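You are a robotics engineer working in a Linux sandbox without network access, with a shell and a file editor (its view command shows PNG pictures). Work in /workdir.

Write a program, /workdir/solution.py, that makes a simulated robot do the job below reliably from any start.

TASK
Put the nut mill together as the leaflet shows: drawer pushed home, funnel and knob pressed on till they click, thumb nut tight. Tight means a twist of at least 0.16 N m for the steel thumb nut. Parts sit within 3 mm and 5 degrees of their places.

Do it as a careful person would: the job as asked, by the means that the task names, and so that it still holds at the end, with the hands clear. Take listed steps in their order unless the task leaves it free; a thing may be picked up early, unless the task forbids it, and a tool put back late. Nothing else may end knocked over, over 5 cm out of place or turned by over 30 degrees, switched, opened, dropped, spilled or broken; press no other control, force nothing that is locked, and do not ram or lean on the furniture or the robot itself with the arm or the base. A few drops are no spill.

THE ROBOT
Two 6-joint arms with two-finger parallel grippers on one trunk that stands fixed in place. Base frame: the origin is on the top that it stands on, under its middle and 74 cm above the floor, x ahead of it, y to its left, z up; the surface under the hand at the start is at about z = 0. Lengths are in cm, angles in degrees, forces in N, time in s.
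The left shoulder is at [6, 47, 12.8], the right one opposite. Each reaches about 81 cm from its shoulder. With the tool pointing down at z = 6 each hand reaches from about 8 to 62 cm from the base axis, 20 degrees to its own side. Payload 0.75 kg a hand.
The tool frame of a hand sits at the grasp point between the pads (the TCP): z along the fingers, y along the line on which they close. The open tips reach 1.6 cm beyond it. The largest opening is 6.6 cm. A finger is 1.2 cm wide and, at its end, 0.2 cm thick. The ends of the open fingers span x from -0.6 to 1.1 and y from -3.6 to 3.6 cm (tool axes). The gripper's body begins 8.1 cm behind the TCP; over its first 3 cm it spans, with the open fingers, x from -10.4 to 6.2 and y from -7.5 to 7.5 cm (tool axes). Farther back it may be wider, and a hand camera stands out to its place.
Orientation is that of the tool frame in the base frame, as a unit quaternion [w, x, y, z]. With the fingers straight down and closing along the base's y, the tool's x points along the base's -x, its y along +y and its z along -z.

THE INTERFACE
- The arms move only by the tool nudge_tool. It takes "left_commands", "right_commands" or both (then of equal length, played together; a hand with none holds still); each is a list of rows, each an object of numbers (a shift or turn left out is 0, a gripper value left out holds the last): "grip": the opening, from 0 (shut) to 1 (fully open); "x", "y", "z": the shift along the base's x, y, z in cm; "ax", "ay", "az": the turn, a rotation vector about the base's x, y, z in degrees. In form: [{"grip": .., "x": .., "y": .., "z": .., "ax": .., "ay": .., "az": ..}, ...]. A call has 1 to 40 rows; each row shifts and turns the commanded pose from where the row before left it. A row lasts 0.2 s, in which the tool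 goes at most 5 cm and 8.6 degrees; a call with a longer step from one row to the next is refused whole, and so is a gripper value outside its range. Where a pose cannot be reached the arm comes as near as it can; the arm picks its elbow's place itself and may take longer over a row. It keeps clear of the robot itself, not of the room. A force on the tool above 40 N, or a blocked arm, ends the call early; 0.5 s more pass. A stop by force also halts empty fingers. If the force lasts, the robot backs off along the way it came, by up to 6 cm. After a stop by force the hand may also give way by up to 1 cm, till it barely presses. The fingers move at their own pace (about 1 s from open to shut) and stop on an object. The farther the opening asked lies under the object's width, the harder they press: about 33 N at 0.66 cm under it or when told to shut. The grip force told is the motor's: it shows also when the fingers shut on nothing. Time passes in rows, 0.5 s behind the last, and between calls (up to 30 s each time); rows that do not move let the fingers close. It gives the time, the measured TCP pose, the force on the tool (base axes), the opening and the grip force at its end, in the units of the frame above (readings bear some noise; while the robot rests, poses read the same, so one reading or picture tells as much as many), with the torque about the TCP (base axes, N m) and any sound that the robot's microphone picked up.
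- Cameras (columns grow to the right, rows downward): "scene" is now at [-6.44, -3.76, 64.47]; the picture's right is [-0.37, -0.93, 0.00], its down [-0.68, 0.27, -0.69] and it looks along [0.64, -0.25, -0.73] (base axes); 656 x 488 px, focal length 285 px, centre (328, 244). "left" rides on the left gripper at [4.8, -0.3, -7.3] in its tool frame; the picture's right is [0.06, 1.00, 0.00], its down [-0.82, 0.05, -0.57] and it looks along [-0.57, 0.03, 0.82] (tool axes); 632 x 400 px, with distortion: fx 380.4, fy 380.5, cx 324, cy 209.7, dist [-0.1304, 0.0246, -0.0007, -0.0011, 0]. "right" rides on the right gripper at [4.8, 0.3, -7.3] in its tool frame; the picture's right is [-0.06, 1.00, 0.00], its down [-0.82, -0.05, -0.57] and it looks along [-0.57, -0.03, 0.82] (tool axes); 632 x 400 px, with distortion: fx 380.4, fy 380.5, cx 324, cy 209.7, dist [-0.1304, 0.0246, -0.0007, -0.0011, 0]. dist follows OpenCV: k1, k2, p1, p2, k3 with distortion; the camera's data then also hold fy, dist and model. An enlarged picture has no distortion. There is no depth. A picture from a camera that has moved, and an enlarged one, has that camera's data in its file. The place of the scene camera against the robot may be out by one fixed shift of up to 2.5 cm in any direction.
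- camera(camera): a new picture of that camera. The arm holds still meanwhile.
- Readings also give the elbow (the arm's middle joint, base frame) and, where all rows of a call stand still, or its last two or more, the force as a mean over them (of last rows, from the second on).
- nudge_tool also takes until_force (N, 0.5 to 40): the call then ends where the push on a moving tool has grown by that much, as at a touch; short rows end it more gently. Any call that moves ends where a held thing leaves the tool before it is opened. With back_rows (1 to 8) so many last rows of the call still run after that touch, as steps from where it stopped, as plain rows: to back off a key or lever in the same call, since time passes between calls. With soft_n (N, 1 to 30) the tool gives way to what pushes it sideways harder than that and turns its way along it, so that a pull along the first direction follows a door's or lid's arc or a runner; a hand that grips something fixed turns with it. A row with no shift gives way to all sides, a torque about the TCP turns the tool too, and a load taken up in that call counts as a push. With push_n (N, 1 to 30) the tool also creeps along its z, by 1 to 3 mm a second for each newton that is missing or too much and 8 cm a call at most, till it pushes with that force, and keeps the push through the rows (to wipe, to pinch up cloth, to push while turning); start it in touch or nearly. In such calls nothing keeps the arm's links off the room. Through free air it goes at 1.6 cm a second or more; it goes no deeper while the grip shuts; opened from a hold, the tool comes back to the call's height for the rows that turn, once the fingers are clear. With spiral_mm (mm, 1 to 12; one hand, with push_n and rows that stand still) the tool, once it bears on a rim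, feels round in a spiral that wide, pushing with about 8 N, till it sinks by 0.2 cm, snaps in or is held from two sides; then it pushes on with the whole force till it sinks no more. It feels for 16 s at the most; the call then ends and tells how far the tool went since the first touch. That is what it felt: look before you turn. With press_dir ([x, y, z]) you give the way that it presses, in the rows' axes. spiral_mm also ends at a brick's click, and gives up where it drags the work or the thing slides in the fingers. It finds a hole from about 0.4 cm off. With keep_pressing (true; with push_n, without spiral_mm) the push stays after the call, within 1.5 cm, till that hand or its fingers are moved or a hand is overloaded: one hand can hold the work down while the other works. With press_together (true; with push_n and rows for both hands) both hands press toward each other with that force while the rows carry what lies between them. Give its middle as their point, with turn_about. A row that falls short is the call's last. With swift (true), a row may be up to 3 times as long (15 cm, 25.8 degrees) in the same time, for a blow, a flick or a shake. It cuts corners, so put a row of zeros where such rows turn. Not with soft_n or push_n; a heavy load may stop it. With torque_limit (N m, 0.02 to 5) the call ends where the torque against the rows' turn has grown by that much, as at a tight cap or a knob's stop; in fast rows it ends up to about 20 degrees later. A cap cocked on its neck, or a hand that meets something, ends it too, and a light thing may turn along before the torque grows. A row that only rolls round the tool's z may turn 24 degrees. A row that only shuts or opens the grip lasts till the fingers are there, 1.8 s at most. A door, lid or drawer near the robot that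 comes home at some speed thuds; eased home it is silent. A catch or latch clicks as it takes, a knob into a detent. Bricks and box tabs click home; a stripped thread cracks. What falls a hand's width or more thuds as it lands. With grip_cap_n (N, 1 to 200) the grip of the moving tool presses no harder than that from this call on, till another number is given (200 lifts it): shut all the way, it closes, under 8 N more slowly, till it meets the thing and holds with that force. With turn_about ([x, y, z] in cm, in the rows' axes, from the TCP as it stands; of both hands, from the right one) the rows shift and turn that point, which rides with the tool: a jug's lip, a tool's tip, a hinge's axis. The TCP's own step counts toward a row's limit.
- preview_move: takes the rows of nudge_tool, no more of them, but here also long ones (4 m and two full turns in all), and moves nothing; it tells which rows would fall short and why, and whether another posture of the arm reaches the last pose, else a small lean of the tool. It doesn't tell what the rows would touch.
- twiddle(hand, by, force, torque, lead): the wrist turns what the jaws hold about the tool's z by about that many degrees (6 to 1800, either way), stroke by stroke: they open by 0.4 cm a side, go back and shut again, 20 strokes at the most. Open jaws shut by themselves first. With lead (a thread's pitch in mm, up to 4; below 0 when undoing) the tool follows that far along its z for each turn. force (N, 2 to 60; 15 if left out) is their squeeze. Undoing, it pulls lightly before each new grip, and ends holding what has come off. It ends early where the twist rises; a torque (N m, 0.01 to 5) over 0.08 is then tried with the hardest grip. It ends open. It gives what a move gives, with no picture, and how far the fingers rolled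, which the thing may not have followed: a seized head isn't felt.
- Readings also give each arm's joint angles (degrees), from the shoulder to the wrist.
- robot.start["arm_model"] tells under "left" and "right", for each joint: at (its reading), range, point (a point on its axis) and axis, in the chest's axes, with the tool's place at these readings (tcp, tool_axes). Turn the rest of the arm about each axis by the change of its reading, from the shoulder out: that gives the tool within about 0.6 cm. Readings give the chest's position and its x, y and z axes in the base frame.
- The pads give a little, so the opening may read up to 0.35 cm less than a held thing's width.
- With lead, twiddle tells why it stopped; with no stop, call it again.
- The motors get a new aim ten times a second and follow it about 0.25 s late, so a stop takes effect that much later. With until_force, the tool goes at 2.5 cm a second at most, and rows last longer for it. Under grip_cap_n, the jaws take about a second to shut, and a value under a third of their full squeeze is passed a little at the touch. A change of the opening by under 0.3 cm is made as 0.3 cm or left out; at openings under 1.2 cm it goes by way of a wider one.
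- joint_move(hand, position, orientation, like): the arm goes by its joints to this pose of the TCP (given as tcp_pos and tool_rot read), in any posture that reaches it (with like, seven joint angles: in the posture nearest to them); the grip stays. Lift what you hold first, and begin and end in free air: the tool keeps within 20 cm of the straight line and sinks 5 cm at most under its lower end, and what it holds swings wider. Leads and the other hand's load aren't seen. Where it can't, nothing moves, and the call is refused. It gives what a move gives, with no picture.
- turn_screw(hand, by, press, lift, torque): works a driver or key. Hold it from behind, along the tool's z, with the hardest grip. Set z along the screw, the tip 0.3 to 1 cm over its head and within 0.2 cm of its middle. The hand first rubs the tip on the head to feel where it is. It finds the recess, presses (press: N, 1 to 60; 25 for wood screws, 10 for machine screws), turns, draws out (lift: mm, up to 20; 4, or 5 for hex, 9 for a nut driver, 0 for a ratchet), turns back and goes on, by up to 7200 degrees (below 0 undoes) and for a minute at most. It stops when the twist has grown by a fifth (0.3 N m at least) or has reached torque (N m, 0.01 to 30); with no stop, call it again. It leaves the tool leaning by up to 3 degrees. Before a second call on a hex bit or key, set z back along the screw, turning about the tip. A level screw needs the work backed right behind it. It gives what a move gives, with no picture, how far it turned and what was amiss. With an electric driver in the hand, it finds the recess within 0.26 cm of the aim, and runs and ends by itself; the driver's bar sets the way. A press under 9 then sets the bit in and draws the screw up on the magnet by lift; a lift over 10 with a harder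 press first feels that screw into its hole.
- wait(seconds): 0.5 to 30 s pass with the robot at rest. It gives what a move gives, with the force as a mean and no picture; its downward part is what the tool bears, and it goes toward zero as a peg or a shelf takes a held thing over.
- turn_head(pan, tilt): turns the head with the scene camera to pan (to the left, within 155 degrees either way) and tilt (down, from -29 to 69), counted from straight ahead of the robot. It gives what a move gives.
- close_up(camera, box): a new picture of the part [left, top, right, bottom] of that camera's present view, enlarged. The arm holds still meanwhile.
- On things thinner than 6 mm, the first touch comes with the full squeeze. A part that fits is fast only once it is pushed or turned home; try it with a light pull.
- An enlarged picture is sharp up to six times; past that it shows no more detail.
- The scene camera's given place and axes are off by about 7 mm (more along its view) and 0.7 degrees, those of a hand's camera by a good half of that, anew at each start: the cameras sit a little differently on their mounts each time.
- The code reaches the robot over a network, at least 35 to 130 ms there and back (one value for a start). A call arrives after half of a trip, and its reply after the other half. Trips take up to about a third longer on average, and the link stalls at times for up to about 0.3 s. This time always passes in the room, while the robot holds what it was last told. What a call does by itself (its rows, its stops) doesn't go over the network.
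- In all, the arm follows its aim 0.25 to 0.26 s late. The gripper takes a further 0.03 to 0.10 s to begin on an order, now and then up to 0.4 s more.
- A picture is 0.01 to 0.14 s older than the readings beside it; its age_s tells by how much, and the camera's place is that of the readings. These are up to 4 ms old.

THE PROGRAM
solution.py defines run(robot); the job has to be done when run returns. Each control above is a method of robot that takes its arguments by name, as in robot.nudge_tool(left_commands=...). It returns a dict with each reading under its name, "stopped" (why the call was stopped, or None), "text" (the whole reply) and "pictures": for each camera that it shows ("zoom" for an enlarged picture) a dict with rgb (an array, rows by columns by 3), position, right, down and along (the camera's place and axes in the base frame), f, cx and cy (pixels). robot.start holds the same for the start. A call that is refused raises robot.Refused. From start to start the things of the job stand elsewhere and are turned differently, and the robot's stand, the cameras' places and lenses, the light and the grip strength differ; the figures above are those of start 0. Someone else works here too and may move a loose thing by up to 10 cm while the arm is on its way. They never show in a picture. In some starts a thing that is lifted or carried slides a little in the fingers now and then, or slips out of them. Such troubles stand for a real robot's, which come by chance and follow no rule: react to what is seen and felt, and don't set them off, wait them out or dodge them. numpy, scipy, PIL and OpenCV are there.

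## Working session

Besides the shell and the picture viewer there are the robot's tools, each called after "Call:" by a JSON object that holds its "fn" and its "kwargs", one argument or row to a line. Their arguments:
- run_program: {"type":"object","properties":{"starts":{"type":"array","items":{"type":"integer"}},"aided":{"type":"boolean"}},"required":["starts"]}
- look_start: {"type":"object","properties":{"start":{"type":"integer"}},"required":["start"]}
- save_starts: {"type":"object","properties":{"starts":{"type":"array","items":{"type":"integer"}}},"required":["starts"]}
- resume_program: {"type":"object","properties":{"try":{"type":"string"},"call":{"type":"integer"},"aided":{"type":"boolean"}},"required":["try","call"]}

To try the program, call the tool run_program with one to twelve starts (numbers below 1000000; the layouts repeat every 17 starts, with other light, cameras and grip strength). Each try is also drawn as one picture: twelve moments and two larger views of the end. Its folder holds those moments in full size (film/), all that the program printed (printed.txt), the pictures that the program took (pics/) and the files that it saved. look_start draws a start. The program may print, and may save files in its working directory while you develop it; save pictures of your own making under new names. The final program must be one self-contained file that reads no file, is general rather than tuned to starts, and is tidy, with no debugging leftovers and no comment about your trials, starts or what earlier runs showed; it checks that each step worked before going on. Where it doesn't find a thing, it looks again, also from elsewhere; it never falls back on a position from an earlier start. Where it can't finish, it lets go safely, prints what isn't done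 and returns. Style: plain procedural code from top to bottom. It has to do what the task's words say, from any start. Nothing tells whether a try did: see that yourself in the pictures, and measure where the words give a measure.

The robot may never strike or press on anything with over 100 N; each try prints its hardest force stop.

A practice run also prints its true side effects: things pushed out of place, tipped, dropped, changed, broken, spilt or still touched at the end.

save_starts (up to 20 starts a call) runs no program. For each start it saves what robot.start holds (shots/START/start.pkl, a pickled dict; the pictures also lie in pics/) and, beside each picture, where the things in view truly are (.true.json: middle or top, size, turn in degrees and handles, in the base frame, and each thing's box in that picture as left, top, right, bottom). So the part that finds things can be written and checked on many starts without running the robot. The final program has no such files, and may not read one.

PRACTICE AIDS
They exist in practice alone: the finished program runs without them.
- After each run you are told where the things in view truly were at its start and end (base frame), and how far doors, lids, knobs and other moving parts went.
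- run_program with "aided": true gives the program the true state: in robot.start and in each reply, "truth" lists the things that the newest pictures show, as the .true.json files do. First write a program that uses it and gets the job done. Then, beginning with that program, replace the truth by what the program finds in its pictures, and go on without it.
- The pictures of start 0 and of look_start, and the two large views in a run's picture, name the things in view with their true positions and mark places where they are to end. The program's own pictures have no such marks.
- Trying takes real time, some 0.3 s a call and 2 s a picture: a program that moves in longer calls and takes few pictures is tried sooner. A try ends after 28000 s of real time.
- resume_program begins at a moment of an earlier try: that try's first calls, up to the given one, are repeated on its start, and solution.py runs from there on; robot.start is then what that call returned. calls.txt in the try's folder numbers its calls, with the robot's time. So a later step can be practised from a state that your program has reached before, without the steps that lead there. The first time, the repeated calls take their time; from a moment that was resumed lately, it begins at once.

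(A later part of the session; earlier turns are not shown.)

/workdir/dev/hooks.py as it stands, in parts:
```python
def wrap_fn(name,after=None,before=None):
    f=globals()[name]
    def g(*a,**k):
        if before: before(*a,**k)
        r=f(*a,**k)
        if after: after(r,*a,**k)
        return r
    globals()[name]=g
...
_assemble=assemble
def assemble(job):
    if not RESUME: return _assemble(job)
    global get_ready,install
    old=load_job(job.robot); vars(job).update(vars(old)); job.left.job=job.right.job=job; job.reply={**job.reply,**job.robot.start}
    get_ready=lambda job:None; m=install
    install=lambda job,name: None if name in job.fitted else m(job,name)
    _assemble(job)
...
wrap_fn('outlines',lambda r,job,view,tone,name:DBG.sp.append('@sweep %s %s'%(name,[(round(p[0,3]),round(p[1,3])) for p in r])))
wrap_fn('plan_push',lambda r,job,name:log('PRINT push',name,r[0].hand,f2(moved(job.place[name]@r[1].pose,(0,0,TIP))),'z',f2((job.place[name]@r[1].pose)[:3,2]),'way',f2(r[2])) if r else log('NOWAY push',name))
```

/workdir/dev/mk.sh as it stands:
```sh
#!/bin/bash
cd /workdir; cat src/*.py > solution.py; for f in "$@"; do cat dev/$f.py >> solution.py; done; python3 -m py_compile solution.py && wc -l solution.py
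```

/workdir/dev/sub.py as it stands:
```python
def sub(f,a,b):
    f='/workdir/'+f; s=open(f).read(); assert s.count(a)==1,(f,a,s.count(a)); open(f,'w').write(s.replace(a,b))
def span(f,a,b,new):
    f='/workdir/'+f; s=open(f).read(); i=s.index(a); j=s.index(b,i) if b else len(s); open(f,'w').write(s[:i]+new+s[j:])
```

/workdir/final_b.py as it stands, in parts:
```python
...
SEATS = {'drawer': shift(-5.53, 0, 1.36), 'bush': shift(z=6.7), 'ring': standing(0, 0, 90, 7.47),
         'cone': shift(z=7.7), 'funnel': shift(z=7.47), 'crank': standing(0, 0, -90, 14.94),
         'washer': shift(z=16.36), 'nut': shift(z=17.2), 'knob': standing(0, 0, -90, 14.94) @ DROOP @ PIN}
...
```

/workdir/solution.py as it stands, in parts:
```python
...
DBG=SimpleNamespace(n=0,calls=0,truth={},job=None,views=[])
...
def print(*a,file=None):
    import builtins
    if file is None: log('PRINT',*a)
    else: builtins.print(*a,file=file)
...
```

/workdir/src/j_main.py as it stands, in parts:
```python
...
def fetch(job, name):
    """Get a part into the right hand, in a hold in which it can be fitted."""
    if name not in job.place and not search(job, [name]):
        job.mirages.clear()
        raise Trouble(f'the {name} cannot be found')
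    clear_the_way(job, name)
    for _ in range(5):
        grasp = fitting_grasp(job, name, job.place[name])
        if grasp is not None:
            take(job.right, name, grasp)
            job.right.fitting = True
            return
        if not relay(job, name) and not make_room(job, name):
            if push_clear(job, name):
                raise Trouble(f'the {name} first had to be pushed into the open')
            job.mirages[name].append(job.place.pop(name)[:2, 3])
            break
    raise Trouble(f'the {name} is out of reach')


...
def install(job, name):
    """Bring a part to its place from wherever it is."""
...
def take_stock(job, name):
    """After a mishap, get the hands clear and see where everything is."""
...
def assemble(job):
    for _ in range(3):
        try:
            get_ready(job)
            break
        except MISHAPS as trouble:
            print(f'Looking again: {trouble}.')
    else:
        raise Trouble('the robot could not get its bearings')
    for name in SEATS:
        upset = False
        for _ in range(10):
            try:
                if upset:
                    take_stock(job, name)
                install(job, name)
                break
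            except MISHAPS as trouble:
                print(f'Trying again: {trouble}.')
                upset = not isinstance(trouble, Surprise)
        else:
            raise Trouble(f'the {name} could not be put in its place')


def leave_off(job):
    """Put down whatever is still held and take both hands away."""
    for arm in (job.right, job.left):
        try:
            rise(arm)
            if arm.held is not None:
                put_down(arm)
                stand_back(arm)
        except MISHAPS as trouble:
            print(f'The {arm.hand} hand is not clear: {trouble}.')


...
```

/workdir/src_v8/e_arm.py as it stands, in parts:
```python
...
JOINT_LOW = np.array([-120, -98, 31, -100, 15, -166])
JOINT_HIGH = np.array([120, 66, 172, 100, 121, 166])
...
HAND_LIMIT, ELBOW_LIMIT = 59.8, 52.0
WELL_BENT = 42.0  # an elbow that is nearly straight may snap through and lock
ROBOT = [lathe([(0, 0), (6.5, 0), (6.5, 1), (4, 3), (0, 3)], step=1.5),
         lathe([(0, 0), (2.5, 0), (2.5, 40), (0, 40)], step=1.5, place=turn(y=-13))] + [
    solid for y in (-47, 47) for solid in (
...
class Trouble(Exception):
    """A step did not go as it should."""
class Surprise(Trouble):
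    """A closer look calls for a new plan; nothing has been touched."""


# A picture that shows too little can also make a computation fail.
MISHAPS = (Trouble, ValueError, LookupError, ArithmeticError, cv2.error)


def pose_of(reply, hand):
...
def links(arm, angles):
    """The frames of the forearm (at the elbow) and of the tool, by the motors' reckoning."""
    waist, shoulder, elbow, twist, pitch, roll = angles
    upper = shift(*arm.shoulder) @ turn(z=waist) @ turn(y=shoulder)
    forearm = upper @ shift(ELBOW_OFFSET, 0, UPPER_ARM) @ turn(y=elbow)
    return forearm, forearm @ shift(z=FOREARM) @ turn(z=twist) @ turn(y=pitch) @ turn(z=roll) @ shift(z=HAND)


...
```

Call:
{"fn": "resume_program", "kwargs": {
  "try": "066_start242",
  "call": 479,
  "aided": true
}}

```text
start 242: the program ran to its end; ended at 1037 s after 79 calls; force stops 0; side effects: none; picture: runs/067_start242/film.png
truly, at the start (base frame, cm): red mill body middle [33.5, -15.9, 9.2], turned -88.0 degrees; wooden mill drawer middle [29.6, -0.5, 2.3], turned -90.0 degrees; toothed ring middle [44.5, -0.1, 1.5], turned 130.0 degrees; brass bush middle [33.0, 8.3, 0.5], turned -160.0 degrees; grinding cone middle [43.5, 13.2, 4.3], turned -122.0 degrees; iron crank middle [37.4, -48.8, 1.1], turned 1.0 degrees; black washer middle [46.2, -29.2, 0.4], turned 152.0 degrees; cream feed funnel middle [34.6, -37.3, 3.2], turned 106.0 degrees; wooden crank knob middle [13.3, -32.3, 1.6], turned -89.0 degrees; steel thumb nut middle [18.2, -27.5, 0.8], turned 20.0 degrees; green hopper lid middle [29.5, 23.0, 1.6], turned 90.0 degrees; leaflet middle [61.2, -19.4, 13.3], turned -90.0 degrees; hopper middle [44.5, 33.0, 3.9], turned 90.0 degrees; green portion slide middle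 [29.5, 35.3, 1.6], turned 0.0 degrees
truly, at the end (base frame, cm): red mill body middle [33.5, -15.9, 9.2], turned -88.0 degrees; wooden mill drawer middle [35.4, -15.9, 3.7], turned -88.0 degrees; toothed ring middle [37.4, -15.8, 9.0], turned 92.0 degrees; grinding cone middle [37.3, -15.8, 12.0], turned -174.0 degrees; iron crank middle [38.2, -53.1, 0.8], turned -17.0 degrees; black washer middle [46.2, -29.2, 0.4], turned 152.0 degrees; cream feed funnel middle [37.4, -15.8, 10.7], turned 122.0 degrees; wooden crank knob middle [13.3, -32.3, 1.6], turned -89.0 degrees; steel thumb nut middle [18.2, -27.5, 0.8], turned 20.0 degrees; long sleeve middle [46.0, 46.5, 5.6], turned 90.0 degrees; steel spout middle [38.7, 42.7, 2.0], turned 90.0 degrees; filler base middle [27.5, 55.5, 8.7], turned -90.0 degrees; green portion slide middle [29.5, 35.3, 1.6], turned 0.0 degrees; hopper middle [44.5, 33.0, 3.9], turned 90.0 degrees; long sleeve middle [46.0, 64.5, 5.6], turned 90.0 degrees; peg board middle [46.0, 55.5, 1.5], turned -90.0 degrees
```

Call:
{"fn": "resume_program", "kwargs": {
  "try": "066_start242",
  "call": 509,
  "aided": true
}}

```text
start 242: the program ran to its end; ended at 6908 s after 1023 calls; force stops 0; side effects: none; picture: runs/068_start242/film.png
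truly, at the start (base frame, cm): red mill body middle [33.5, -15.9, 9.2], turned -88.0 degrees; wooden mill drawer middle [29.6, -0.5, 2.3], turned -90.0 degrees; toothed ring middle [44.5, -0.1, 1.5], turned 130.0 degrees; brass bush middle [33.0, 8.3, 0.5], turned -160.0 degrees; grinding cone middle [43.5, 13.2, 4.3], turned -122.0 degrees; iron crank middle [37.4, -48.8, 1.1], turned 1.0 degrees; black washer middle [46.2, -29.2, 0.4], turned 152.0 degrees; cream feed funnel middle [34.6, -37.3, 3.2], turned 106.0 degrees; wooden crank knob middle [13.3, -32.3, 1.6], turned -89.0 degrees; steel thumb nut middle [18.2, -27.5, 0.8], turned 20.0 degrees; green hopper lid middle [29.5, 23.0, 1.6], turned 90.0 degrees; leaflet middle [61.2, -19.4, 13.3], turned -90.0 degrees; hopper middle [44.5, 33.0, 3.9], turned 90.0 degrees; green portion slide middle [29.5, 35.3, 1.6], turned 0.0 degrees
truly, at the end (base frame, cm): red mill body middle [33.5, -15.9, 9.2], turned -88.0 degrees; wooden mill drawer middle [35.4, -15.9, 3.7], turned -88.0 degrees; toothed ring middle [37.4, -15.8, 9.0], turned 92.0 degrees; grinding cone middle [37.3, -15.8, 12.0], turned -174.0 degrees; iron crank middle [-2.3, -10.0, 1.1], turned 35.0 degrees; black washer middle [46.2, -29.2, 0.4], turned 152.0 degrees; cream feed funnel middle [37.4, -15.8, 10.7], turned 122.0 degrees; wooden crank knob middle [13.3, -32.3, 1.6], turned -89.0 degrees; steel thumb nut middle [18.2, -27.5, 0.8], turned 20.0 degrees; long sleeve middle [46.0, 46.5, 5.6], turned 90.0 degrees; steel spout middle [38.7, 42.7, 2.0], turned 90.0 degrees; filler base middle [27.5, 55.5, 8.7], turned -90.0 degrees; green portion slide middle [29.5, 35.3, 1.6], turned 0.0 degrees; hopper middle [44.5, 33.0, 3.9], turned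 90.0 degrees; long sleeve middle [46.0, 64.5, 5.6], turned 90.0 degrees; peg board middle [46.0, 55.5, 1.5], turned -90.0 degrees
```

```bash
cd /workdir; grep -v -E "^\[[0-9]+\] +(g|mill|SEAT|clutter) " runs/067_start242/log.txt | cut -c1-200 | head -50; echo; grep -v -E "^\[[0-9]+\] +(g|mill|SEAT|clutter|spot right|spot left|ONMILL) " runs/068_start242/log.txt | cut -c1-200 | head -90
```

```text
[62] ===== crank t 873.3 89
[62] NOWAY relay crank 0.6
[62] NOWAY relay crank 0.15
[62] NOWAY relay crank -0.3
[62] PRINT push crank right 28.17 -53.94 0.21 z -0.00 -0.34 -0.94 way 0.71 0.71 0.00
[64] fit_near crank 0.88 409 0.21 -0.06 -0.20 -0.59 o 1
[66]  settle True 0 -0.04 0.09 0.09
[69]  advance True 3 -0.03 -0.05 -0.12 F 1.10 1.40 4.10 
[69]  settle True 0 -0.04 0.03 0.06
[71]  advance False 2 -5.72 -5.45 -0.24 F 2.20 2.10 2.40 
[73] PRINT Trying again: the crank first had to be pushed into the open.
[87] spot scene 85 cpu 7 ['crank 0.94@87(31,-53)'] missing [] o 5
[87] OFF crank 0.07 0.00 2.34 -179.83 -0.16 -7.69
[87] ===== crank t 913.9 140
[87] NOWAY relay crank 0.6
[87] NOWAY relay crank 0.15
[87] NOWAY relay crank -0.3
[87] PRINT push crank right 28.17 -53.94 0.21 z -0.00 -0.34 -0.94 way 0.71 0.71 0.00
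[90] fit_near crank 0.87 403 0.22 -0.09 -0.21 -0.74 o 7
[93]  settle True 1 -0.01 -0.00 -0.13
[96]  advance True 3 -0.05 -0.06 -0.15 F -1.70 0.90 3.00 
[96]  settle True 0 -0.05 0.01 0.04
[99] MOVED crank [35.6, -53.1, 0.8] [36.2, -53.1, 0.8] tilt 175
[100] MOVED crank [36.2, -53.1, 0.8] [36.7, -53.0, 0.8] tilt 175
[101] MOVED crank [36.7, -53.0, 0.8] [37.4, -53.0, 0.8] tilt 175
[104]  advance True 8 -0.14 0.13 -0.14 F -4.60 -1.00 0.10 
[106] PRINT Trying again: the crank first had to be pushed into the open.
[120] spot scene 118 cpu 8 ['crank 0.90@120(34,-52)'] missing [] o 11
[120] OFF crank -0.04 0.16 2.42 179.81 -0.77 7.69
[120] ===== crank t 976.0 199
[120] NOWAY relay crank 0.6
[120] NOWAY relay crank 0.15
[120] NOWAY relay crank -0.3
[120] PRINT push crank right 31.17 -53.50 0.21 z 0.45 -0.45 -0.77 way 0.71 0.71 0.00
[121] nudge_tool TEXT None ["right hand out of reach, approached as far as the arm can: row 30 (row 30: the arm would meet the robot's body; short by 0.3 cm and 2.0 degrees)"]
[123] fit_near crank 0.9 344 0.18 -0.08 -0.06 -0.55 o 13
[125] nudge_tool TEXT None ["right hand out of reach, approached as far as the arm can: row 1 (row 1: the arm would meet the robot's body; short by 1.0 cm and 1.0 degrees)"]
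[126] nudge_tool TEXT None ["right hand out of reach, approached as far as the arm can: row 1 (row 1: the arm would meet the robot's body; short by 1.8 cm and 2.0 degrees)"]
[126]  settle False 1 -1.44 1.68 3.42
[127] nudge_tool TEXT None ["right hand out of reach, approached as far as the arm can: row 1 (row 1: the arm would meet the robot's body; short by 0.5 cm and 1.0 degrees)"]
[128] nudge_tool TEXT None ["right hand out of reach, approached as far as the arm can: row 1 (row 1: the arm would meet the robot's body; short by 0.5 cm and 1.0 degrees)"]
[129]  advance False 3 -2.94 3.03 5.66 F 2.60 -0.90 -4.40 
[129] PRINT Trying again: the fingers met something on their way to the crank.
[131] nudge_tool TEXT stopped in row 7 (right hand): the arm was blocked (upper arm on something outside); the commanded pose is now the measured one ['the right upper arm leant on something, up to 47
[131] PRINT Trying again: the right arm was stopped: stopped in row 7 (right hand): the arm was blocked (upper arm on something outside); the commanded pose is now the measured one.
[132] nudge_tool TEXT stopped in row 3 (right hand): the arm was blocked (upper arm on something outside); the commanded pose is now the measured one ['the right upper arm leant on something, up to 48
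[132] PRINT Trying again: the right arm was stopped: stopped in row 3 (right hand): the arm was blocked (upper arm on something outside); the commanded pose is now the measured one.
[133] nudge_tool TEXT stopped in row 3 (right hand): the arm was blocked (upper arm on something outside); the commanded pose is now the measured one ['the right upper arm leant on something, up to 47
[133] PRINT Trying again: the right arm was stopped: stopped in row 3 (right hand): the arm was blocked (upper arm on something outside); the commanded pose is now the measured one.
[134] nudge_tool TEXT stopped in row 4 (right hand): the arm was blocked (upper arm on something outside); the commanded pose is now the measured one ['the right upper arm leant on something, up to 47

[91] ===== crank t 939.7 51
[91] NOWAY relay crank 0.6
[91] NOWAY relay crank 0.15
[91] NOWAY relay crank -0.3
[91] PRINT push crank right -0.15 -7.19 0.30 z 0.00 0.34 -0.94 way 1.00 0.00 0.00
[92] MOVED crank [4.6, -3.1, 1.1] [-0.5, -9.1, 6.1] tilt 144
[93] MOVED crank [-0.5, -9.1, 6.1] [-2.3, -10.0, 1.1] tilt 0
[94] fit_near crank 0.13 557 -0.31 -0.95 -0.00 -1.90 o 1
[94] PRINT Trying again: the crank is not where it was.
[111] spot scene 105 cpu 73 ['@sweep crank [(22, 28), (22, 26), (23, 25)]'] missing ['crank'] o 5
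[112] ===== crank t 968.9 222
[213] PRINT Trying again: the crank cannot be found.
[228] spot scene 222 cpu 73 ['@sweep crank [(22, 28), (22, 26), (23, 25)]'] missing ['crank'] o 24
[229] ===== crank t 1619.4 1193
[322] PRINT Trying again: the crank cannot be found.
[337] spot scene 331 cpu 76 ['@sweep crank [(22, 28), (22, 26), (23, 24)]'] missing ['crank'] o 43
[338] ===== crank t 2303.3 2324
[439] PRINT Trying again: the crank cannot be found.
[454] spot scene 448 cpu 72 ['@sweep crank [(22, 28), (23, 25), (22, 26)]'] missing ['crank'] o 62
[455] ===== crank t 3025.3 3449
[549] PRINT Trying again: the crank cannot be found.
[564] spot scene 558 cpu 66 ['@sweep crank [(22, 28), (23, 24), (22, 26)]'] missing ['crank'] o 81
[565] ===== crank t 3695.1 4535
[665] PRINT Trying again: the crank cannot be found.
[681] spot scene 674 cpu 68 ['@sweep crank [(22, 28), (23, 24), (22, 26)]'] missing ['crank'] o 100
[682] ===== crank t 4335.1 5492
[776] PRINT Trying again: the crank cannot be found.
[791] spot scene 785 cpu 71 ['@sweep crank [(22, 28), (22, 26), (23, 24)]'] missing ['crank'] o 119
[792] ===== crank t 4986.5 6456
[883] PRINT Trying again: the crank cannot be found.
[899] spot scene 892 cpu 75 ['@sweep crank [(22, 28), (22, 26), (23, 25)]'] missing ['crank'] o 138
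[900] ===== crank t 5606.8 7391
[997] PRINT Trying again: the crank cannot be found.
[1012] spot scene 1006 cpu 82 ['@sweep crank [(22, 28), (22, 26), (23, 24)]'] missing ['crank'] o 157
[1013] ===== crank t 6270.6 8441
[1112] PRINT Trying again: the crank cannot be found.
[1114] PRINT Not done: the crank could not be put in its place; not fitted: crank, washer, nut, knob.
```

```bash
cd /workdir && cp final_b.py solution.py; grep -l "would meet the robot" runs/*/log.txt | tr '\n' ' '; echo; grep -l "leant on\|was blocked" runs/*/log.txt runs/*/printed.txt | tr '\n' ' '; echo; python3 - <<'EOF'
import pickle,numpy as np
f=open('runs/067_start242/calls.pkl','rb'); C=[]
while True:
    try: C.append(pickle.load(f))
    except EOFError: break
for i in range(56,len(C)):
    c,k,r=C[i]
    if 'right_tcp_pos' in r: print(i+63,len(k.get('right_commands',[])),r['right_tcp_pos'],r['right_joint angles'],r['right_elbow'],(r['stopped'] or '')[:30])
EOF
sed -n 55,100p src/e_arm.py
```

```text
runs/029_start5/log.txt runs/032_start4/log.txt runs/041_start63/log.txt runs/041_start66/log.txt runs/041_start67/log.txt runs/046_start75/log.txt runs/049_start75/log.txt runs/067_start242/log.txt 
runs/011_start0/log.txt runs/033_start24/log.txt runs/036_start24/log.txt runs/037_start24/log.txt runs/067_start242/log.txt runs/005_start0/printed.txt runs/011_start0/printed.txt runs/036_start24/printed.txt runs/037_start24/printed.txt 
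121 32 [27.99, -50.24, 6.66] [24.1, -25.5, 0.0, 158.2, -54.6, 47.2, -71.2] [-0.92, -50.1, 42.41] 
122 1 [28.03, -50.24, 6.67] [24.1, -25.5, 0.0, 158.2, -54.8, 47.1, -70.9] [-0.92, -50.1, 42.41] 
124 1 [27.92, -50.26, 6.58] [23.9, -25.5, 0.0, 158.2, -54.4, 47.0, -71.7] [-0.92, -50.1, 42.41] 
125 4 [28.24, -50.26, 6.54] [23.9, -24.9, 0.0, 158.4, -56.1, 46.3, -70.1] [-0.6, -49.91, 42.49] 
126 2 [28.23, -50.26, 6.53] [23.9, -24.9, 0.0, 158.4, -56.1, 46.3, -70.1] [-0.6, -49.91, 42.49] 
127 3 [28.22, -50.27, 6.52] [23.9, -24.9, 0.0, 158.4, -56.1, 46.3, -70.1] [-0.6, -49.91, 42.49] 
128 3 [28.21, -50.27, 6.51] [23.9, -24.9, 0.0, 158.4, -56.1, 46.3, -70.1] [-0.6, -49.91, 42.49] 
129 2 [27.64, -49.81, 7.24] [26.4, -27.7, 0.0, 158.4, -53.5, 49.1, -71.8] [-1.8, -50.91, 42.08] 
130 1 [27.68, -49.82, 7.27] [26.4, -27.7, 0.0, 158.4, -53.7, 49.1, -71.3] [-1.8, -50.79, 42.09] 
131 7 [25.38, -48.11, 10.94] [37.8, -36.1, 0.0, 154.5, -44.5, 65.6, -74.4] [-4.1, -54.91, 40.59] stopped in row 7 (right hand):
132 6 [24.66, -48.65, 11.59] [38.0, -36.0, 0.0, 153.0, -42.9, 70.1, -72.8] [-4.1, -54.91, 40.59] stopped in row 3 (right hand):
133 6 [23.9, -49.2, 12.34] [38.1, -35.9, 0.0, 151.5, -41.5, 74.9, -70.7] [-4.0, -54.9, 40.64] stopped in row 3 (right hand):
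134 7 [23.28, -49.44, 13.33] [38.1, -35.9, 0.0, 149.4, -39.9, 79.4, -70.0] [-4.12, -54.9, 40.6] stopped in row 4 (right hand):
135 7 [22.62, -49.71, 14.47] [38.1, -35.9, 0.0, 147.2, -38.6, 84.1, -69.1] [-4.12, -54.9, 40.6] stopped in row 4 (right hand):
136 7 [21.82, -49.93, 15.67] [38.1, -35.9, 0.0, 145.0, -37.2, 89.2, -67.2] [-4.12, -54.9, 40.6] stopped in row 4 (right hand):
137 6 [20.84, -49.36, 18.58] [39.3, -35.2, 0.0, 138.9, -34.7, 98.6, -63.1] [-3.61, -54.9, 40.69] stopped in row 5 (right hand):
138 7 [20.35, -47.06, 21.69] [45.1, -32.6, 0.0, 131.5, -32.4, 107.5, -59.8] [-1.92, -54.92, 41.28] 
139 17 [25.4, -46.38, 29.01] [38.1, -26.2, 0.0, 112.9, -38.1, 111.3, -75.6] [-0.21, -51.92, 42.4] 
140 23 [31.45, -47.15, 33.64] [-0.1, -17.3, 0.0, 87.1, -0.3, 108.7, -0.2] [2.7, -46.97, 43.2] 
141 0 [31.47, -47.15, 33.68] [-0.1, -17.3, 0.0, 87.0, -0.3, 108.7, -0.2] [2.7, -46.97, 43.2] 
def links(arm, angles):
    """The frames of the forearm (at the elbow) and of the tool, by the motors' reckoning."""
    waist, shoulder, elbow, twist, pitch, roll = angles
    upper = shift(*arm.shoulder) @ turn(z=waist) @ turn(y=shoulder)
    forearm = upper @ shift(ELBOW_OFFSET, 0, UPPER_ARM) @ turn(y=elbow)
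    return forearm, forearm @ shift(z=FOREARM) @ turn(z=twist) @ turn(y=pitch) @ turn(z=roll) @ shift(z=HAND)


def link_angles(arm, pose, slack=0.01):
    """The joint angles for a tool pose; toward one that is too far the arm is stretched but for some slack."""
    x, y, z = pose[:3, 3] - HAND * pose[:3, 2] - arm.shoulder
    out, upper = np.hypot(x, y), np.hypot(UPPER_ARM, ELBOW_OFFSET)
    span = np.clip(np.hypot(out, z), 2.0, upper + FOREARM - slack)
    slant = np.arctan2(out, z) - np.arccos((upper ** 2 + span ** 2 - FOREARM ** 2) / (2 * upper * span))
    bend = np.pi - np.arccos((upper ** 2 + FOREARM ** 2 - span ** 2) / (2 * upper * FOREARM))
    waist, crook = np.degrees(np.arctan2(y, x)), np.arctan2(ELBOW_OFFSET, UPPER_ARM)
    wrist = (turn(z=waist) @ turn(y=np.degrees(slant + bend)))[:3, :3].T @ pose[:3, :3]
    return np.r_[waist, np.degrees([slant - crook, bend + crook, np.arctan2(wrist[1, 2], wrist[0, 2]),
                                    np.arccos(np.clip(wrist[2, 2], -1, 1)), np.arctan2(wrist[2, 1], -wrist[2, 0])])]


def angles_for(arm, pose):
    return link_angles(arm, inverse(arm.base) @ pose, 0.75) - arm.offsets


def pose_at(arm, angles):
    return arm.base @ links(arm, angles + arm.offsets)[1]


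def angles_now(arm):
    return link_angles(arm, pose_of(arm.job.reply, arm.hand))


def tool(arm):
    return pose_at(arm, angles_now(arm))


def opening(arm):
    return arm.job.reply[arm.hand + '_gripper_width']


def overreach(arm, angles):
    """How far a joint is beyond its range, or the elbow too far out to the side."""
    return max(0.0, *(JOINT_LOW - angles), *(angles - JOINT_HIGH), abs(links(arm, angles)[0][1, 3]) - ELBOW_LIMIT)
```

```bash
cd /workdir && python3 - <<'EOF'
import pickle,numpy as np,glob,os
for run in '029_start5 032_start4 041_start63 041_start66 041_start67 046_start75 049_start75'.split():
    f=open('runs/%s/calls.pkl'%run,'rb'); n=0; shown=0
    while True:
        try: c,k,r=pickle.load(f)
        except EOFError: break
        n+=1
        if "would meet the robot" in r['text'] and shown<2:
            shown+=1; h='left' if 'left hand out of' in r['text'] else 'right'
            print(run,n,h,r[h+'_tcp_pos'],r[h+'_joint angles'],[l[-75:] for l in r['text'].split('\n') if 'would meet' in l])
# the most folded postures that did work
rows=[]
for p in sorted(glob.glob('runs/0[4-6]*/calls.pkl')):
    f=open(p,'rb'); best=None
    while True:
        try: c,k,r=pickle.load(f)
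        except Exception: break
        for h in ('left','right'):
            a=r.get(h+'_joint angles')
            if a and (best is None or a[3]>best[0]): best=(a[3],p.split('/')[1],h,a,r[h+'_tcp_pos'],'meet' in r['text'])
    if best: rows.append(best)
rows.sort(reverse=True)
print(len(rows))
for r in rows[:22]: print(r)
EOF
```

```text
029_start5 435 right [8.8, -11.39, 5.25] [89.3, 15.5, 0.0, 105.5, -7.3, 70.4, -26.9] ["ow 4: the arm would meet the robot's body; short by 0.7 cm and 3.0 degrees)"]
029_start5 436 right [8.81, -11.38, 5.25] [89.3, 15.5, 0.0, 105.4, -7.3, 70.4, -26.9] ["ow 1: the arm would meet the robot's body; short by 0.4 cm and 4.0 degrees)"]
032_start4 258 right [11.75, -3.72, 4.83] [97.3, 13.7, 0.0, 121.9, -70.1, 36.6, 106.2] ["ow 1: the arm would meet the robot's body; short by 0.5 cm and 0.0 degrees)"]
032_start4 259 right [11.75, -3.71, 4.82] [97.3, 13.7, 0.0, 121.9, -70.1, 36.6, 106.2] ["ow 1: the arm would meet the robot's body; short by 1.7 cm and 2.0 degrees)"]
041_start63 648 right [15.07, -34.89, 3.96] [44.7, -17.5, 0.0, 148.9, 7.3, 61.0, 25.4] ["ow 1: the arm would meet the robot's body; short by 0.6 cm and 0.0 degrees)"]
041_start63 649 right [15.06, -34.9, 3.95] [44.7, -17.5, 0.0, 148.9, 7.3, 61.0, 25.4] ["ow 1: the arm would meet the robot's body; short by 0.4 cm and 0.0 degrees)"]
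041_start66 1419 right [10.14, -7.31, 2.92] [103.9, 16.8, 0.0, 122.1, -63.5, 49.3, 120.6] ["ow 1: the arm would meet the robot's body; short by 0.3 cm and 1.0 degrees)"]
041_start66 1421 right [10.12, -7.26, 2.96] [103.9, 16.8, 0.0, 122.0, -63.4, 49.3, 120.6] ["ow 1: the arm would meet the robot's body; short by 0.8 cm and 1.0 degrees)"]
041_start67 124 right [8.25, -42.91, 20.01] [1.2, -63.1, 0.0, 138.2, 12.5, 112.0, -107.9] ["w 21: the arm would meet the robot's body; short by 0.9 cm and 4.0 degrees)"]
046_start75 863 right [15.12, -32.85, 2.58] [27.9, -5.7, 0.0, 147.9, 27.8, 62.2, 35.9] ["ow 1: the arm would meet the robot's body; short by 0.4 cm and 1.0 degrees)"]
046_start75 864 right [15.11, -32.85, 2.58] [27.9, -5.7, 0.0, 148.0, 27.8, 62.2, 35.9] ["ow 1: the arm would meet the robot's body; short by 0.3 cm and 1.0 degrees)"]
049_start75 8 right [15.21, -32.86, 2.69] [27.6, -6.0, 0.0, 148.0, 27.9, 62.2, 36.2] ["ow 2: the arm would meet the robot's body; short by 0.3 cm and 0.0 degrees)"]
049_start75 9 right [15.19, -32.86, 2.68] [27.6, -6.0, 0.0, 148.0, 27.9, 62.2, 36.2] ["ow 1: the arm would meet the robot's body; short by 0.5 cm and 0.0 degrees)"]
96
(158.4, '067_start242', 'right', [23.9, -24.9, 0.0, 158.4, -56.1, 46.3, -70.1], [28.24, -50.26, 6.54], True)
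(155.0, '054_start112', 'right', [-11.1, -20.1, 0.0, 155.0, 1.1, 46.3, -12.8], [21.88, -49.84, 1.87], False)
(155.0, '046_start78', 'right', [-10.7, -20.3, 0.0, 155.0, 0.7, 46.1, -12.1], [21.96, -49.84, 1.93], False)
(154.9, '041_start61', 'right', [-10.9, -20.0, 0.0, 154.9, 0.8, 46.4, -12.5], [21.92, -49.87, 1.92], False)
(154.7, '053_start95', 'right', [-10.6, -19.8, 0.0, 154.7, 0.5, 46.5, -11.4], [22.01, -49.86, 1.92], False)
(152.9, '040_start53', 'right', [30.8, -17.6, 0.0, 152.9, -2.2, 43.5, 114.4], [21.89, -38.14, 1.94], False)
(152.8, '062_start121', 'right', [30.8, -17.7, 0.0, 152.8, -2.3, 43.8, 114.3], [21.86, -38.2, 1.98], False)
(152.8, '057_start206', 'right', [31.0, -17.8, 0.0, 152.8, -2.7, 43.4, 115.1], [22.01, -38.14, 2.02], False)
(152.7, '053_start104', 'right', [30.7, -17.9, 0.0, 152.7, -2.1, 43.9, 113.8], [21.94, -38.11, 2.1], False)
(152.7, '052_start87', 'right', [30.8, -17.4, 0.0, 152.7, -2.1, 43.4, 114.4], [21.96, -38.12, 1.91], False)
(152.6, '053_start103', 'right', [33.3, -16.9, 0.0, 152.6, -0.5, 44.4, 126.8], [21.03, -37.26, 1.79], False)
(152.6, '052_start86', 'right', [32.6, -17.5, 0.0, 152.6, 0.2, 44.9, 125.3], [21.05, -37.34, 2.0], False)
(152.6, '041_start70', 'right', [30.7, -17.8, 0.0, 152.6, -2.1, 44.0, 114.5], [21.91, -38.12, 2.07], False)
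(152.2, '062_start120', 'right', [6.5, -16.0, 0.0, 152.2, -0.8, 43.1, -5.8], [24.33, -45.11, 1.65], False)
(152.1, '040_start54', 'right', [54.0, -14.0, 0.0, 152.1, -0.8, 58.0, -9.8], [13.87, -36.58, 1.85], False)
(151.2, '041_start69', 'right', [36.1, -7.6, 0.0, 151.2, -50.9, 40.8, -60.2], [29.81, -42.18, 2.12], False)
(150.2, '044_start60', 'right', [8.3, 1.4, 0.0, 150.2, 60.1, 56.1, -142.1], [22.75, -30.06, 2.52], False)
(149.6, '054_start114', 'right', [58.5, -11.8, 0.0, 149.6, -1.2, 55.3, -1.4], [14.31, -34.06, 1.72], False)
(149.6, '048_start73', 'right', [39.7, -0.6, 0.0, 149.6, 88.7, 70.0, -146.3], [12.61, -17.09, 11.07], False)
(149.5, '046_start76', 'right', [41.5, -12.8, 0.0, 149.5, 0.1, 43.3, -48.6], [20.75, -33.9, 1.59], False)
(149.4, '046_start80', 'right', [58.6, -11.3, 0.0, 149.4, -1.4, 56.0, -1.2], [14.25, -34.24, 1.68], False)
(149.3, '053_start97', 'right', [58.6, -11.0, 0.0, 149.3, -1.4, 55.6, -0.9], [14.32, -34.13, 1.62], False)
```

```bash
cd /workdir && for f in runs/0[4-6]*/; do g=$f/log.txt; [ -f $g ] || g=$f/printed.txt; n=$(grep -c "cannot be found" $g); [ "$n" != 0 ] && echo "$f $n $(grep -o "The nut mill is assembled\|Not done" $g | tail -1)"; done; rm -rf src_push; mv src src_push; cp -r src_v8 src
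```

```text
runs/040_start52/ 9 Not done
runs/041_start62/ 9 Not done
runs/041_start65/ 1 Not done
runs/041_start67/ 1 
runs/046_start76/ 2 Not done
runs/046_start79/ 6 Not done
runs/046_start81/ 8 Not done
runs/064_start242/ 2 Not done
runs/066_start242/ 2 Not done
runs/068_start242/ 9 Not done
```

```bash
cd /workdir && python3 - <<'EOF'
exec(open('dev/sub.py').read())
sub('src/e_arm.py','''WELL_BENT = 42.0  # an elbow that is nearly straight may snap through and lock
''','''WELL_BENT = 42.0  # an elbow that is nearly straight may snap through and lock
FOLDED = 157.0  # an arm that is bent farther would meet itself
''')
sub('src/e_arm.py','''    """How far a joint is beyond its range, or the elbow too far out to the side."""
    return max(0.0, *(JOINT_LOW - angles), *(angles - JOINT_HIGH), abs(links(arm, angles)[0][1, 3]) - ELBOW_LIMIT)
''','''    """How far a joint is beyond its range, or the elbow too far bent or out to the side."""
    return max(0.0, *(JOINT_LOW - angles), *(angles - JOINT_HIGH), angles[2] - FOLDED,
               abs(links(arm, angles)[0][1, 3]) - ELBOW_LIMIT)
''')
sub('src/e_arm.py','''    """A closer look calls for a new plan; nothing has been touched."""

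''','''    """A closer look calls for a new plan; nothing has been touched."""


class Lost(Trouble):
    """A part has been looked for everywhere in vain."""

''')
sub('src/j_main.py',"raise Trouble(f'the {name} cannot be found')","raise Lost(f'the {name} cannot be found')")
span('src/j_main.py','''    for name in SEATS:
        upset = False
''','\n\ndef leave_off','''    for name in SEATS:
        persevere(job, name)
''')
sub('src/j_main.py','''def assemble(job):
''','''def persevere(job, name):
    """Install a part, beginning again after each mishap, ten times at most; a vain search counts for three."""
    upset, patience = False, 10
    while patience > 0:
        try:
            if upset:
                take_stock(job, name)
            return install(job, name)
        except MISHAPS as trouble:
            print(f'Trying again: {trouble}.')
            upset = not isinstance(trouble, Surprise)
            patience -= 3 if isinstance(trouble, Lost) else 1
    raise Trouble(f'the {name} could not be put in its place')


def assemble(job):
''')
s=open('dev/hooks.py').read(); open('dev/hooks.py','w').write(s[:s.index("wrap_fn('plan_push'")])
EOF
cat > dev/e23.py <<'EOF'

class Enough(BaseException): pass
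def _stop(job,name):
    if name in ('washer',) or _time.time()-DBG.t0>1000: raise Enough()
wrap_fn('install',None,_stop)
def _nos(job,names):
    if any(n not in job.place for n in names): raise Enough()
wrap_fn('search',None,_nos)
EOF
dev/mk.sh; diff final_b.py solution.py; dev/mk.sh debug hooks e23; dev/res.sh 066_start242/job_crank_62
```

```text
2407 solution.py
633a634
>     cants = range(-24, 25, 8) if name == 'crank' else (0,)
636c637,638
<         holds += [pinch((4, 0, 0.6), 1.76, 0.5, 0, tilt, spare=1.1) for tilt in (-165, 180, 165)]
---
>         holds += [pinch((4, 0, 0.6), 1.76, 0.5, 0, tilt, cant=cant, spare=1.1)
>                   for tilt in (-150, -165, 180, 165, 150) for cant in cants]
640,641c642,643
<         holds = [pinch((along, edge, height), width, depth, 0, tilt, roll=-90 * up, cost=along - 3.4)
<                  for along in (3.4, 4.8) for tilt in (0, -15, 15)]
---
>         holds = [pinch((along, edge, height), width, depth, 0, tilt, -90 * up, cant, cost=along - 3.4)
>                  for along in (3.4, 4.8) for tilt in (0, -15, 15) for cant in cants]
672a675
> FOLDED = 157.0  # an arm that is bent farther would meet itself
689a693,696
> class Lost(Trouble):
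>     """A part has been looked for everywhere in vain."""
> 
> 
756,757c763,765
<     """How far a joint is beyond its range, or the elbow too far out to the side."""
<     return max(0.0, *(JOINT_LOW - angles), *(angles - JOINT_HIGH), abs(links(arm, angles)[0][1, 3]) - ELBOW_LIMIT)
---
>     """How far a joint is beyond its range, or the elbow too far bent or out to the side."""
>     return max(0.0, *(JOINT_LOW - angles), *(angles - JOINT_HIGH), angles[2] - FOLDED,
>                abs(links(arm, angles)[0][1, 3]) - ELBOW_LIMIT)
2280c2288
<         raise Trouble(f'the {name} cannot be found')
---
>         raise Lost(f'the {name} cannot be found')
2348a2357,2371
> def persevere(job, name):
>     """Install a part, beginning again after each mishap, ten times at most; a vain search counts for three."""
>     upset, patience = False, 10
>     while patience > 0:
>         try:
>             if upset:
>                 take_stock(job, name)
>             return install(job, name)
>         except MISHAPS as trouble:
>             print(f'Trying again: {trouble}.')
>             upset = not isinstance(trouble, Surprise)
>             patience -= 3 if isinstance(trouble, Lost) else 1
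>     raise Trouble(f'the {name} could not be put in its place')
> 
> 
2359,2370c2382
<         upset = False
<         for _ in range(10):
<             try:
<                 if upset:
<                     take_stock(job, name)
<                 install(job, name)
<                 break
<             except MISHAPS as trouble:
<                 print(f'Trying again: {trouble}.')
<                 upset = not isinstance(trouble, Surprise)
<         else:
<             raise Trouble(f'the {name} could not be put in its place')
---
>         persevere(job, name)
2592 solution.py
```

Call:
{"fn": "resume_program", "kwargs": {
  "try": "066_start242",
  "call": 479,
  "aided": true
}}

```text
start 242: the program ran to its end; ended at 1070 s after 118 calls; force stops 0; side effects: none; picture: runs/069_start242/film.png
truly, at the start (base frame, cm): red mill body middle [33.5, -15.9, 9.2], turned -88.0 degrees; wooden mill drawer middle [29.6, -0.5, 2.3], turned -90.0 degrees; toothed ring middle [44.5, -0.1, 1.5], turned 130.0 degrees; brass bush middle [33.0, 8.3, 0.5], turned -160.0 degrees; grinding cone middle [43.5, 13.2, 4.3], turned -122.0 degrees; iron crank middle [37.4, -48.8, 1.1], turned 1.0 degrees; black washer middle [46.2, -29.2, 0.4], turned 152.0 degrees; cream feed funnel middle [34.6, -37.3, 3.2], turned 106.0 degrees; wooden crank knob middle [13.3, -32.3, 1.6], turned -89.0 degrees; steel thumb nut middle [18.2, -27.5, 0.8], turned 20.0 degrees; green hopper lid middle [29.5, 23.0, 1.6], turned 90.0 degrees; leaflet middle [61.2, -19.4, 13.3], turned -90.0 degrees; hopper middle [44.5, 33.0, 3.9], turned 90.0 degrees; green portion slide middle [29.5, 35.3, 1.6], turned 0.0 degrees
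truly, at the end (base frame, cm): red mill body middle [33.5, -15.9, 9.2], turned -88.0 degrees; wooden mill drawer middle [35.4, -15.9, 3.7], turned -88.0 degrees; toothed ring middle [37.4, -15.8, 9.0], turned 92.0 degrees; brass bush middle [37.4, -15.9, 7.2], turned 114.0 degrees; grinding cone middle [37.3, -15.8, 12.0], turned -175.0 degrees; iron crank middle [37.7, -19.9, 15.8], turned -85.0 degrees; black washer middle [46.2, -29.2, 0.4], turned 152.0 degrees; cream feed funnel middle [37.4, -15.8, 10.7], turned 122.0 degrees; wooden crank knob middle [13.3, -32.3, 1.6], turned -89.0 degrees; steel thumb nut middle [18.2, -27.5, 0.8], turned 20.0 degrees; long sleeve middle [46.0, 46.5, 5.6], turned 90.0 degrees; steel spout middle [38.7, 42.7, 2.0], turned 90.0 degrees; filler base middle [27.5, 55.5, 8.7], turned -90.0 degrees; green portion slide middle [29.5, 35.3, 1.6], turned 0.0 degrees; hopper middle [44.5, 33.0, 3.9], turned 90.0 degrees; long sleeve middle [46.0, 64.5, 5.6], turned 90.0 degrees
e Enough()
                                                        ^^^^^^^^^^^^^^
<run_path>.Enough
```

```bash
cd /workdir; grep -v -E "^\[[0-9]+\] +(g|mill|clutter|settle|advance) " runs/069_start242/log.txt | cut -c1-170 | head -30
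```

```text
[62] ===== crank t 873.3 569
[62] relay crank right 8.46 -14.04 30 margin 0.6
[62] take right crank cost 14.2 [ -0.  -5. 144. -40.  27.  36.]
[64] fit_near crank 0.83 392 0.11 -0.14 -0.17 -0.32 o 1
[75] grip crank w 1.89 0.57 313 0.00 0.02 0.01 0.03 -1.72 0.14 o 2
[77] grip crank w 1.89 0.59 315 -0.02 -0.00 -0.02 0.03 -0.21 0.05 o 3
[86] relay crank right 13.07 -10.86 120 margin 0.6
[86] take right crank cost 9.666666666666666 [110.   8. 136. -61.  46. -54.]
[89] fit_near crank 0.74 317 0.05 -0.02 0.16 0.23 o 4
[97] grip crank w 2.94 0.78 286 0.01 -0.02 -0.05 -0.04 0.15 0.00 o 5
[100] grip crank w 2.94 0.91 310 0.22 0.01 -0.04 0.01 -0.90 0.69 o 6
[106] MOVED crank [11.9, -8.8, 5.6] [14.4, -13.1, 1.1] tilt 0
[106] nudge_tool TEXT None ['heard: thud']
[107] take right crank cost 0.0 [ 71.   8. 124.   1.  49. -51.]
[110] fit_near crank 0.91 388 -0.17 -0.10 -0.08 0.16 o 7
[120] nudge_tool TEXT stopped in row 6 (right hand): the held thing left the tool; the commanded pose is now the measured one ['stopped in row 6 (right hand): the held th
[120] PRINT Trying again: the right arm was stopped: stopped in row 6 (right hand): the held thing left the tool; the commanded pose is now the measured one.
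[127] SEAT crank None sup 0.22 0.00 0.00 0.00 0.00 0.00 0.00 true ('-0.83 -18.30 -14.94 -146.00', 0) o 10
[134] spot scene 132 cpu 6 ['crank 0.91@134(19,-16)'] missing [] o 11
[134] ===== crank t 994.5 681
[134] take right crank cost 0.0 [ 67.  10. 121.   1.  50. 119.]
[137] fit_near crank 0.95 320 -0.14 -0.15 -0.02 0.07 o 13
[147] grip crank w 2.94 0.73 335 -0.03 0.01 0.05 -0.01 -1.20 0.22 o 14
[149] grip crank w 2.94 0.81 340 0.01 -0.00 0.00 -0.11 1.89 -0.13 o 15
[165] peck crank False 1.34
[176] peck crank True 0.10
[180] SEAT crank -0.02 sup 0.87 0.01 -0.02 -0.02 -0.19 4.82 3.55 true ('0.10 -0.05 -0.64 3.00', 4) o 18
[180]     _assemble(job)
    ~~~~~~~~~^^^^^
  File "solution.py", line 2382, in assemble
```

```bash
cd /workdir && dev/mk.sh && cp solution.py final_c.py && awk 'length>120' solution.py | wc -l && grep -n -i "debug\|truth\|open(\|start [0-9]" solution.py | head; python3 -m pyflakes solution.py 2>&1 | head -5; md5sum solution.py
```

```text
2407 solution.py
0
python3.13: No module named pyflakes
c1ba7638ecbb65abd52265145b98ab50  solution.py
```

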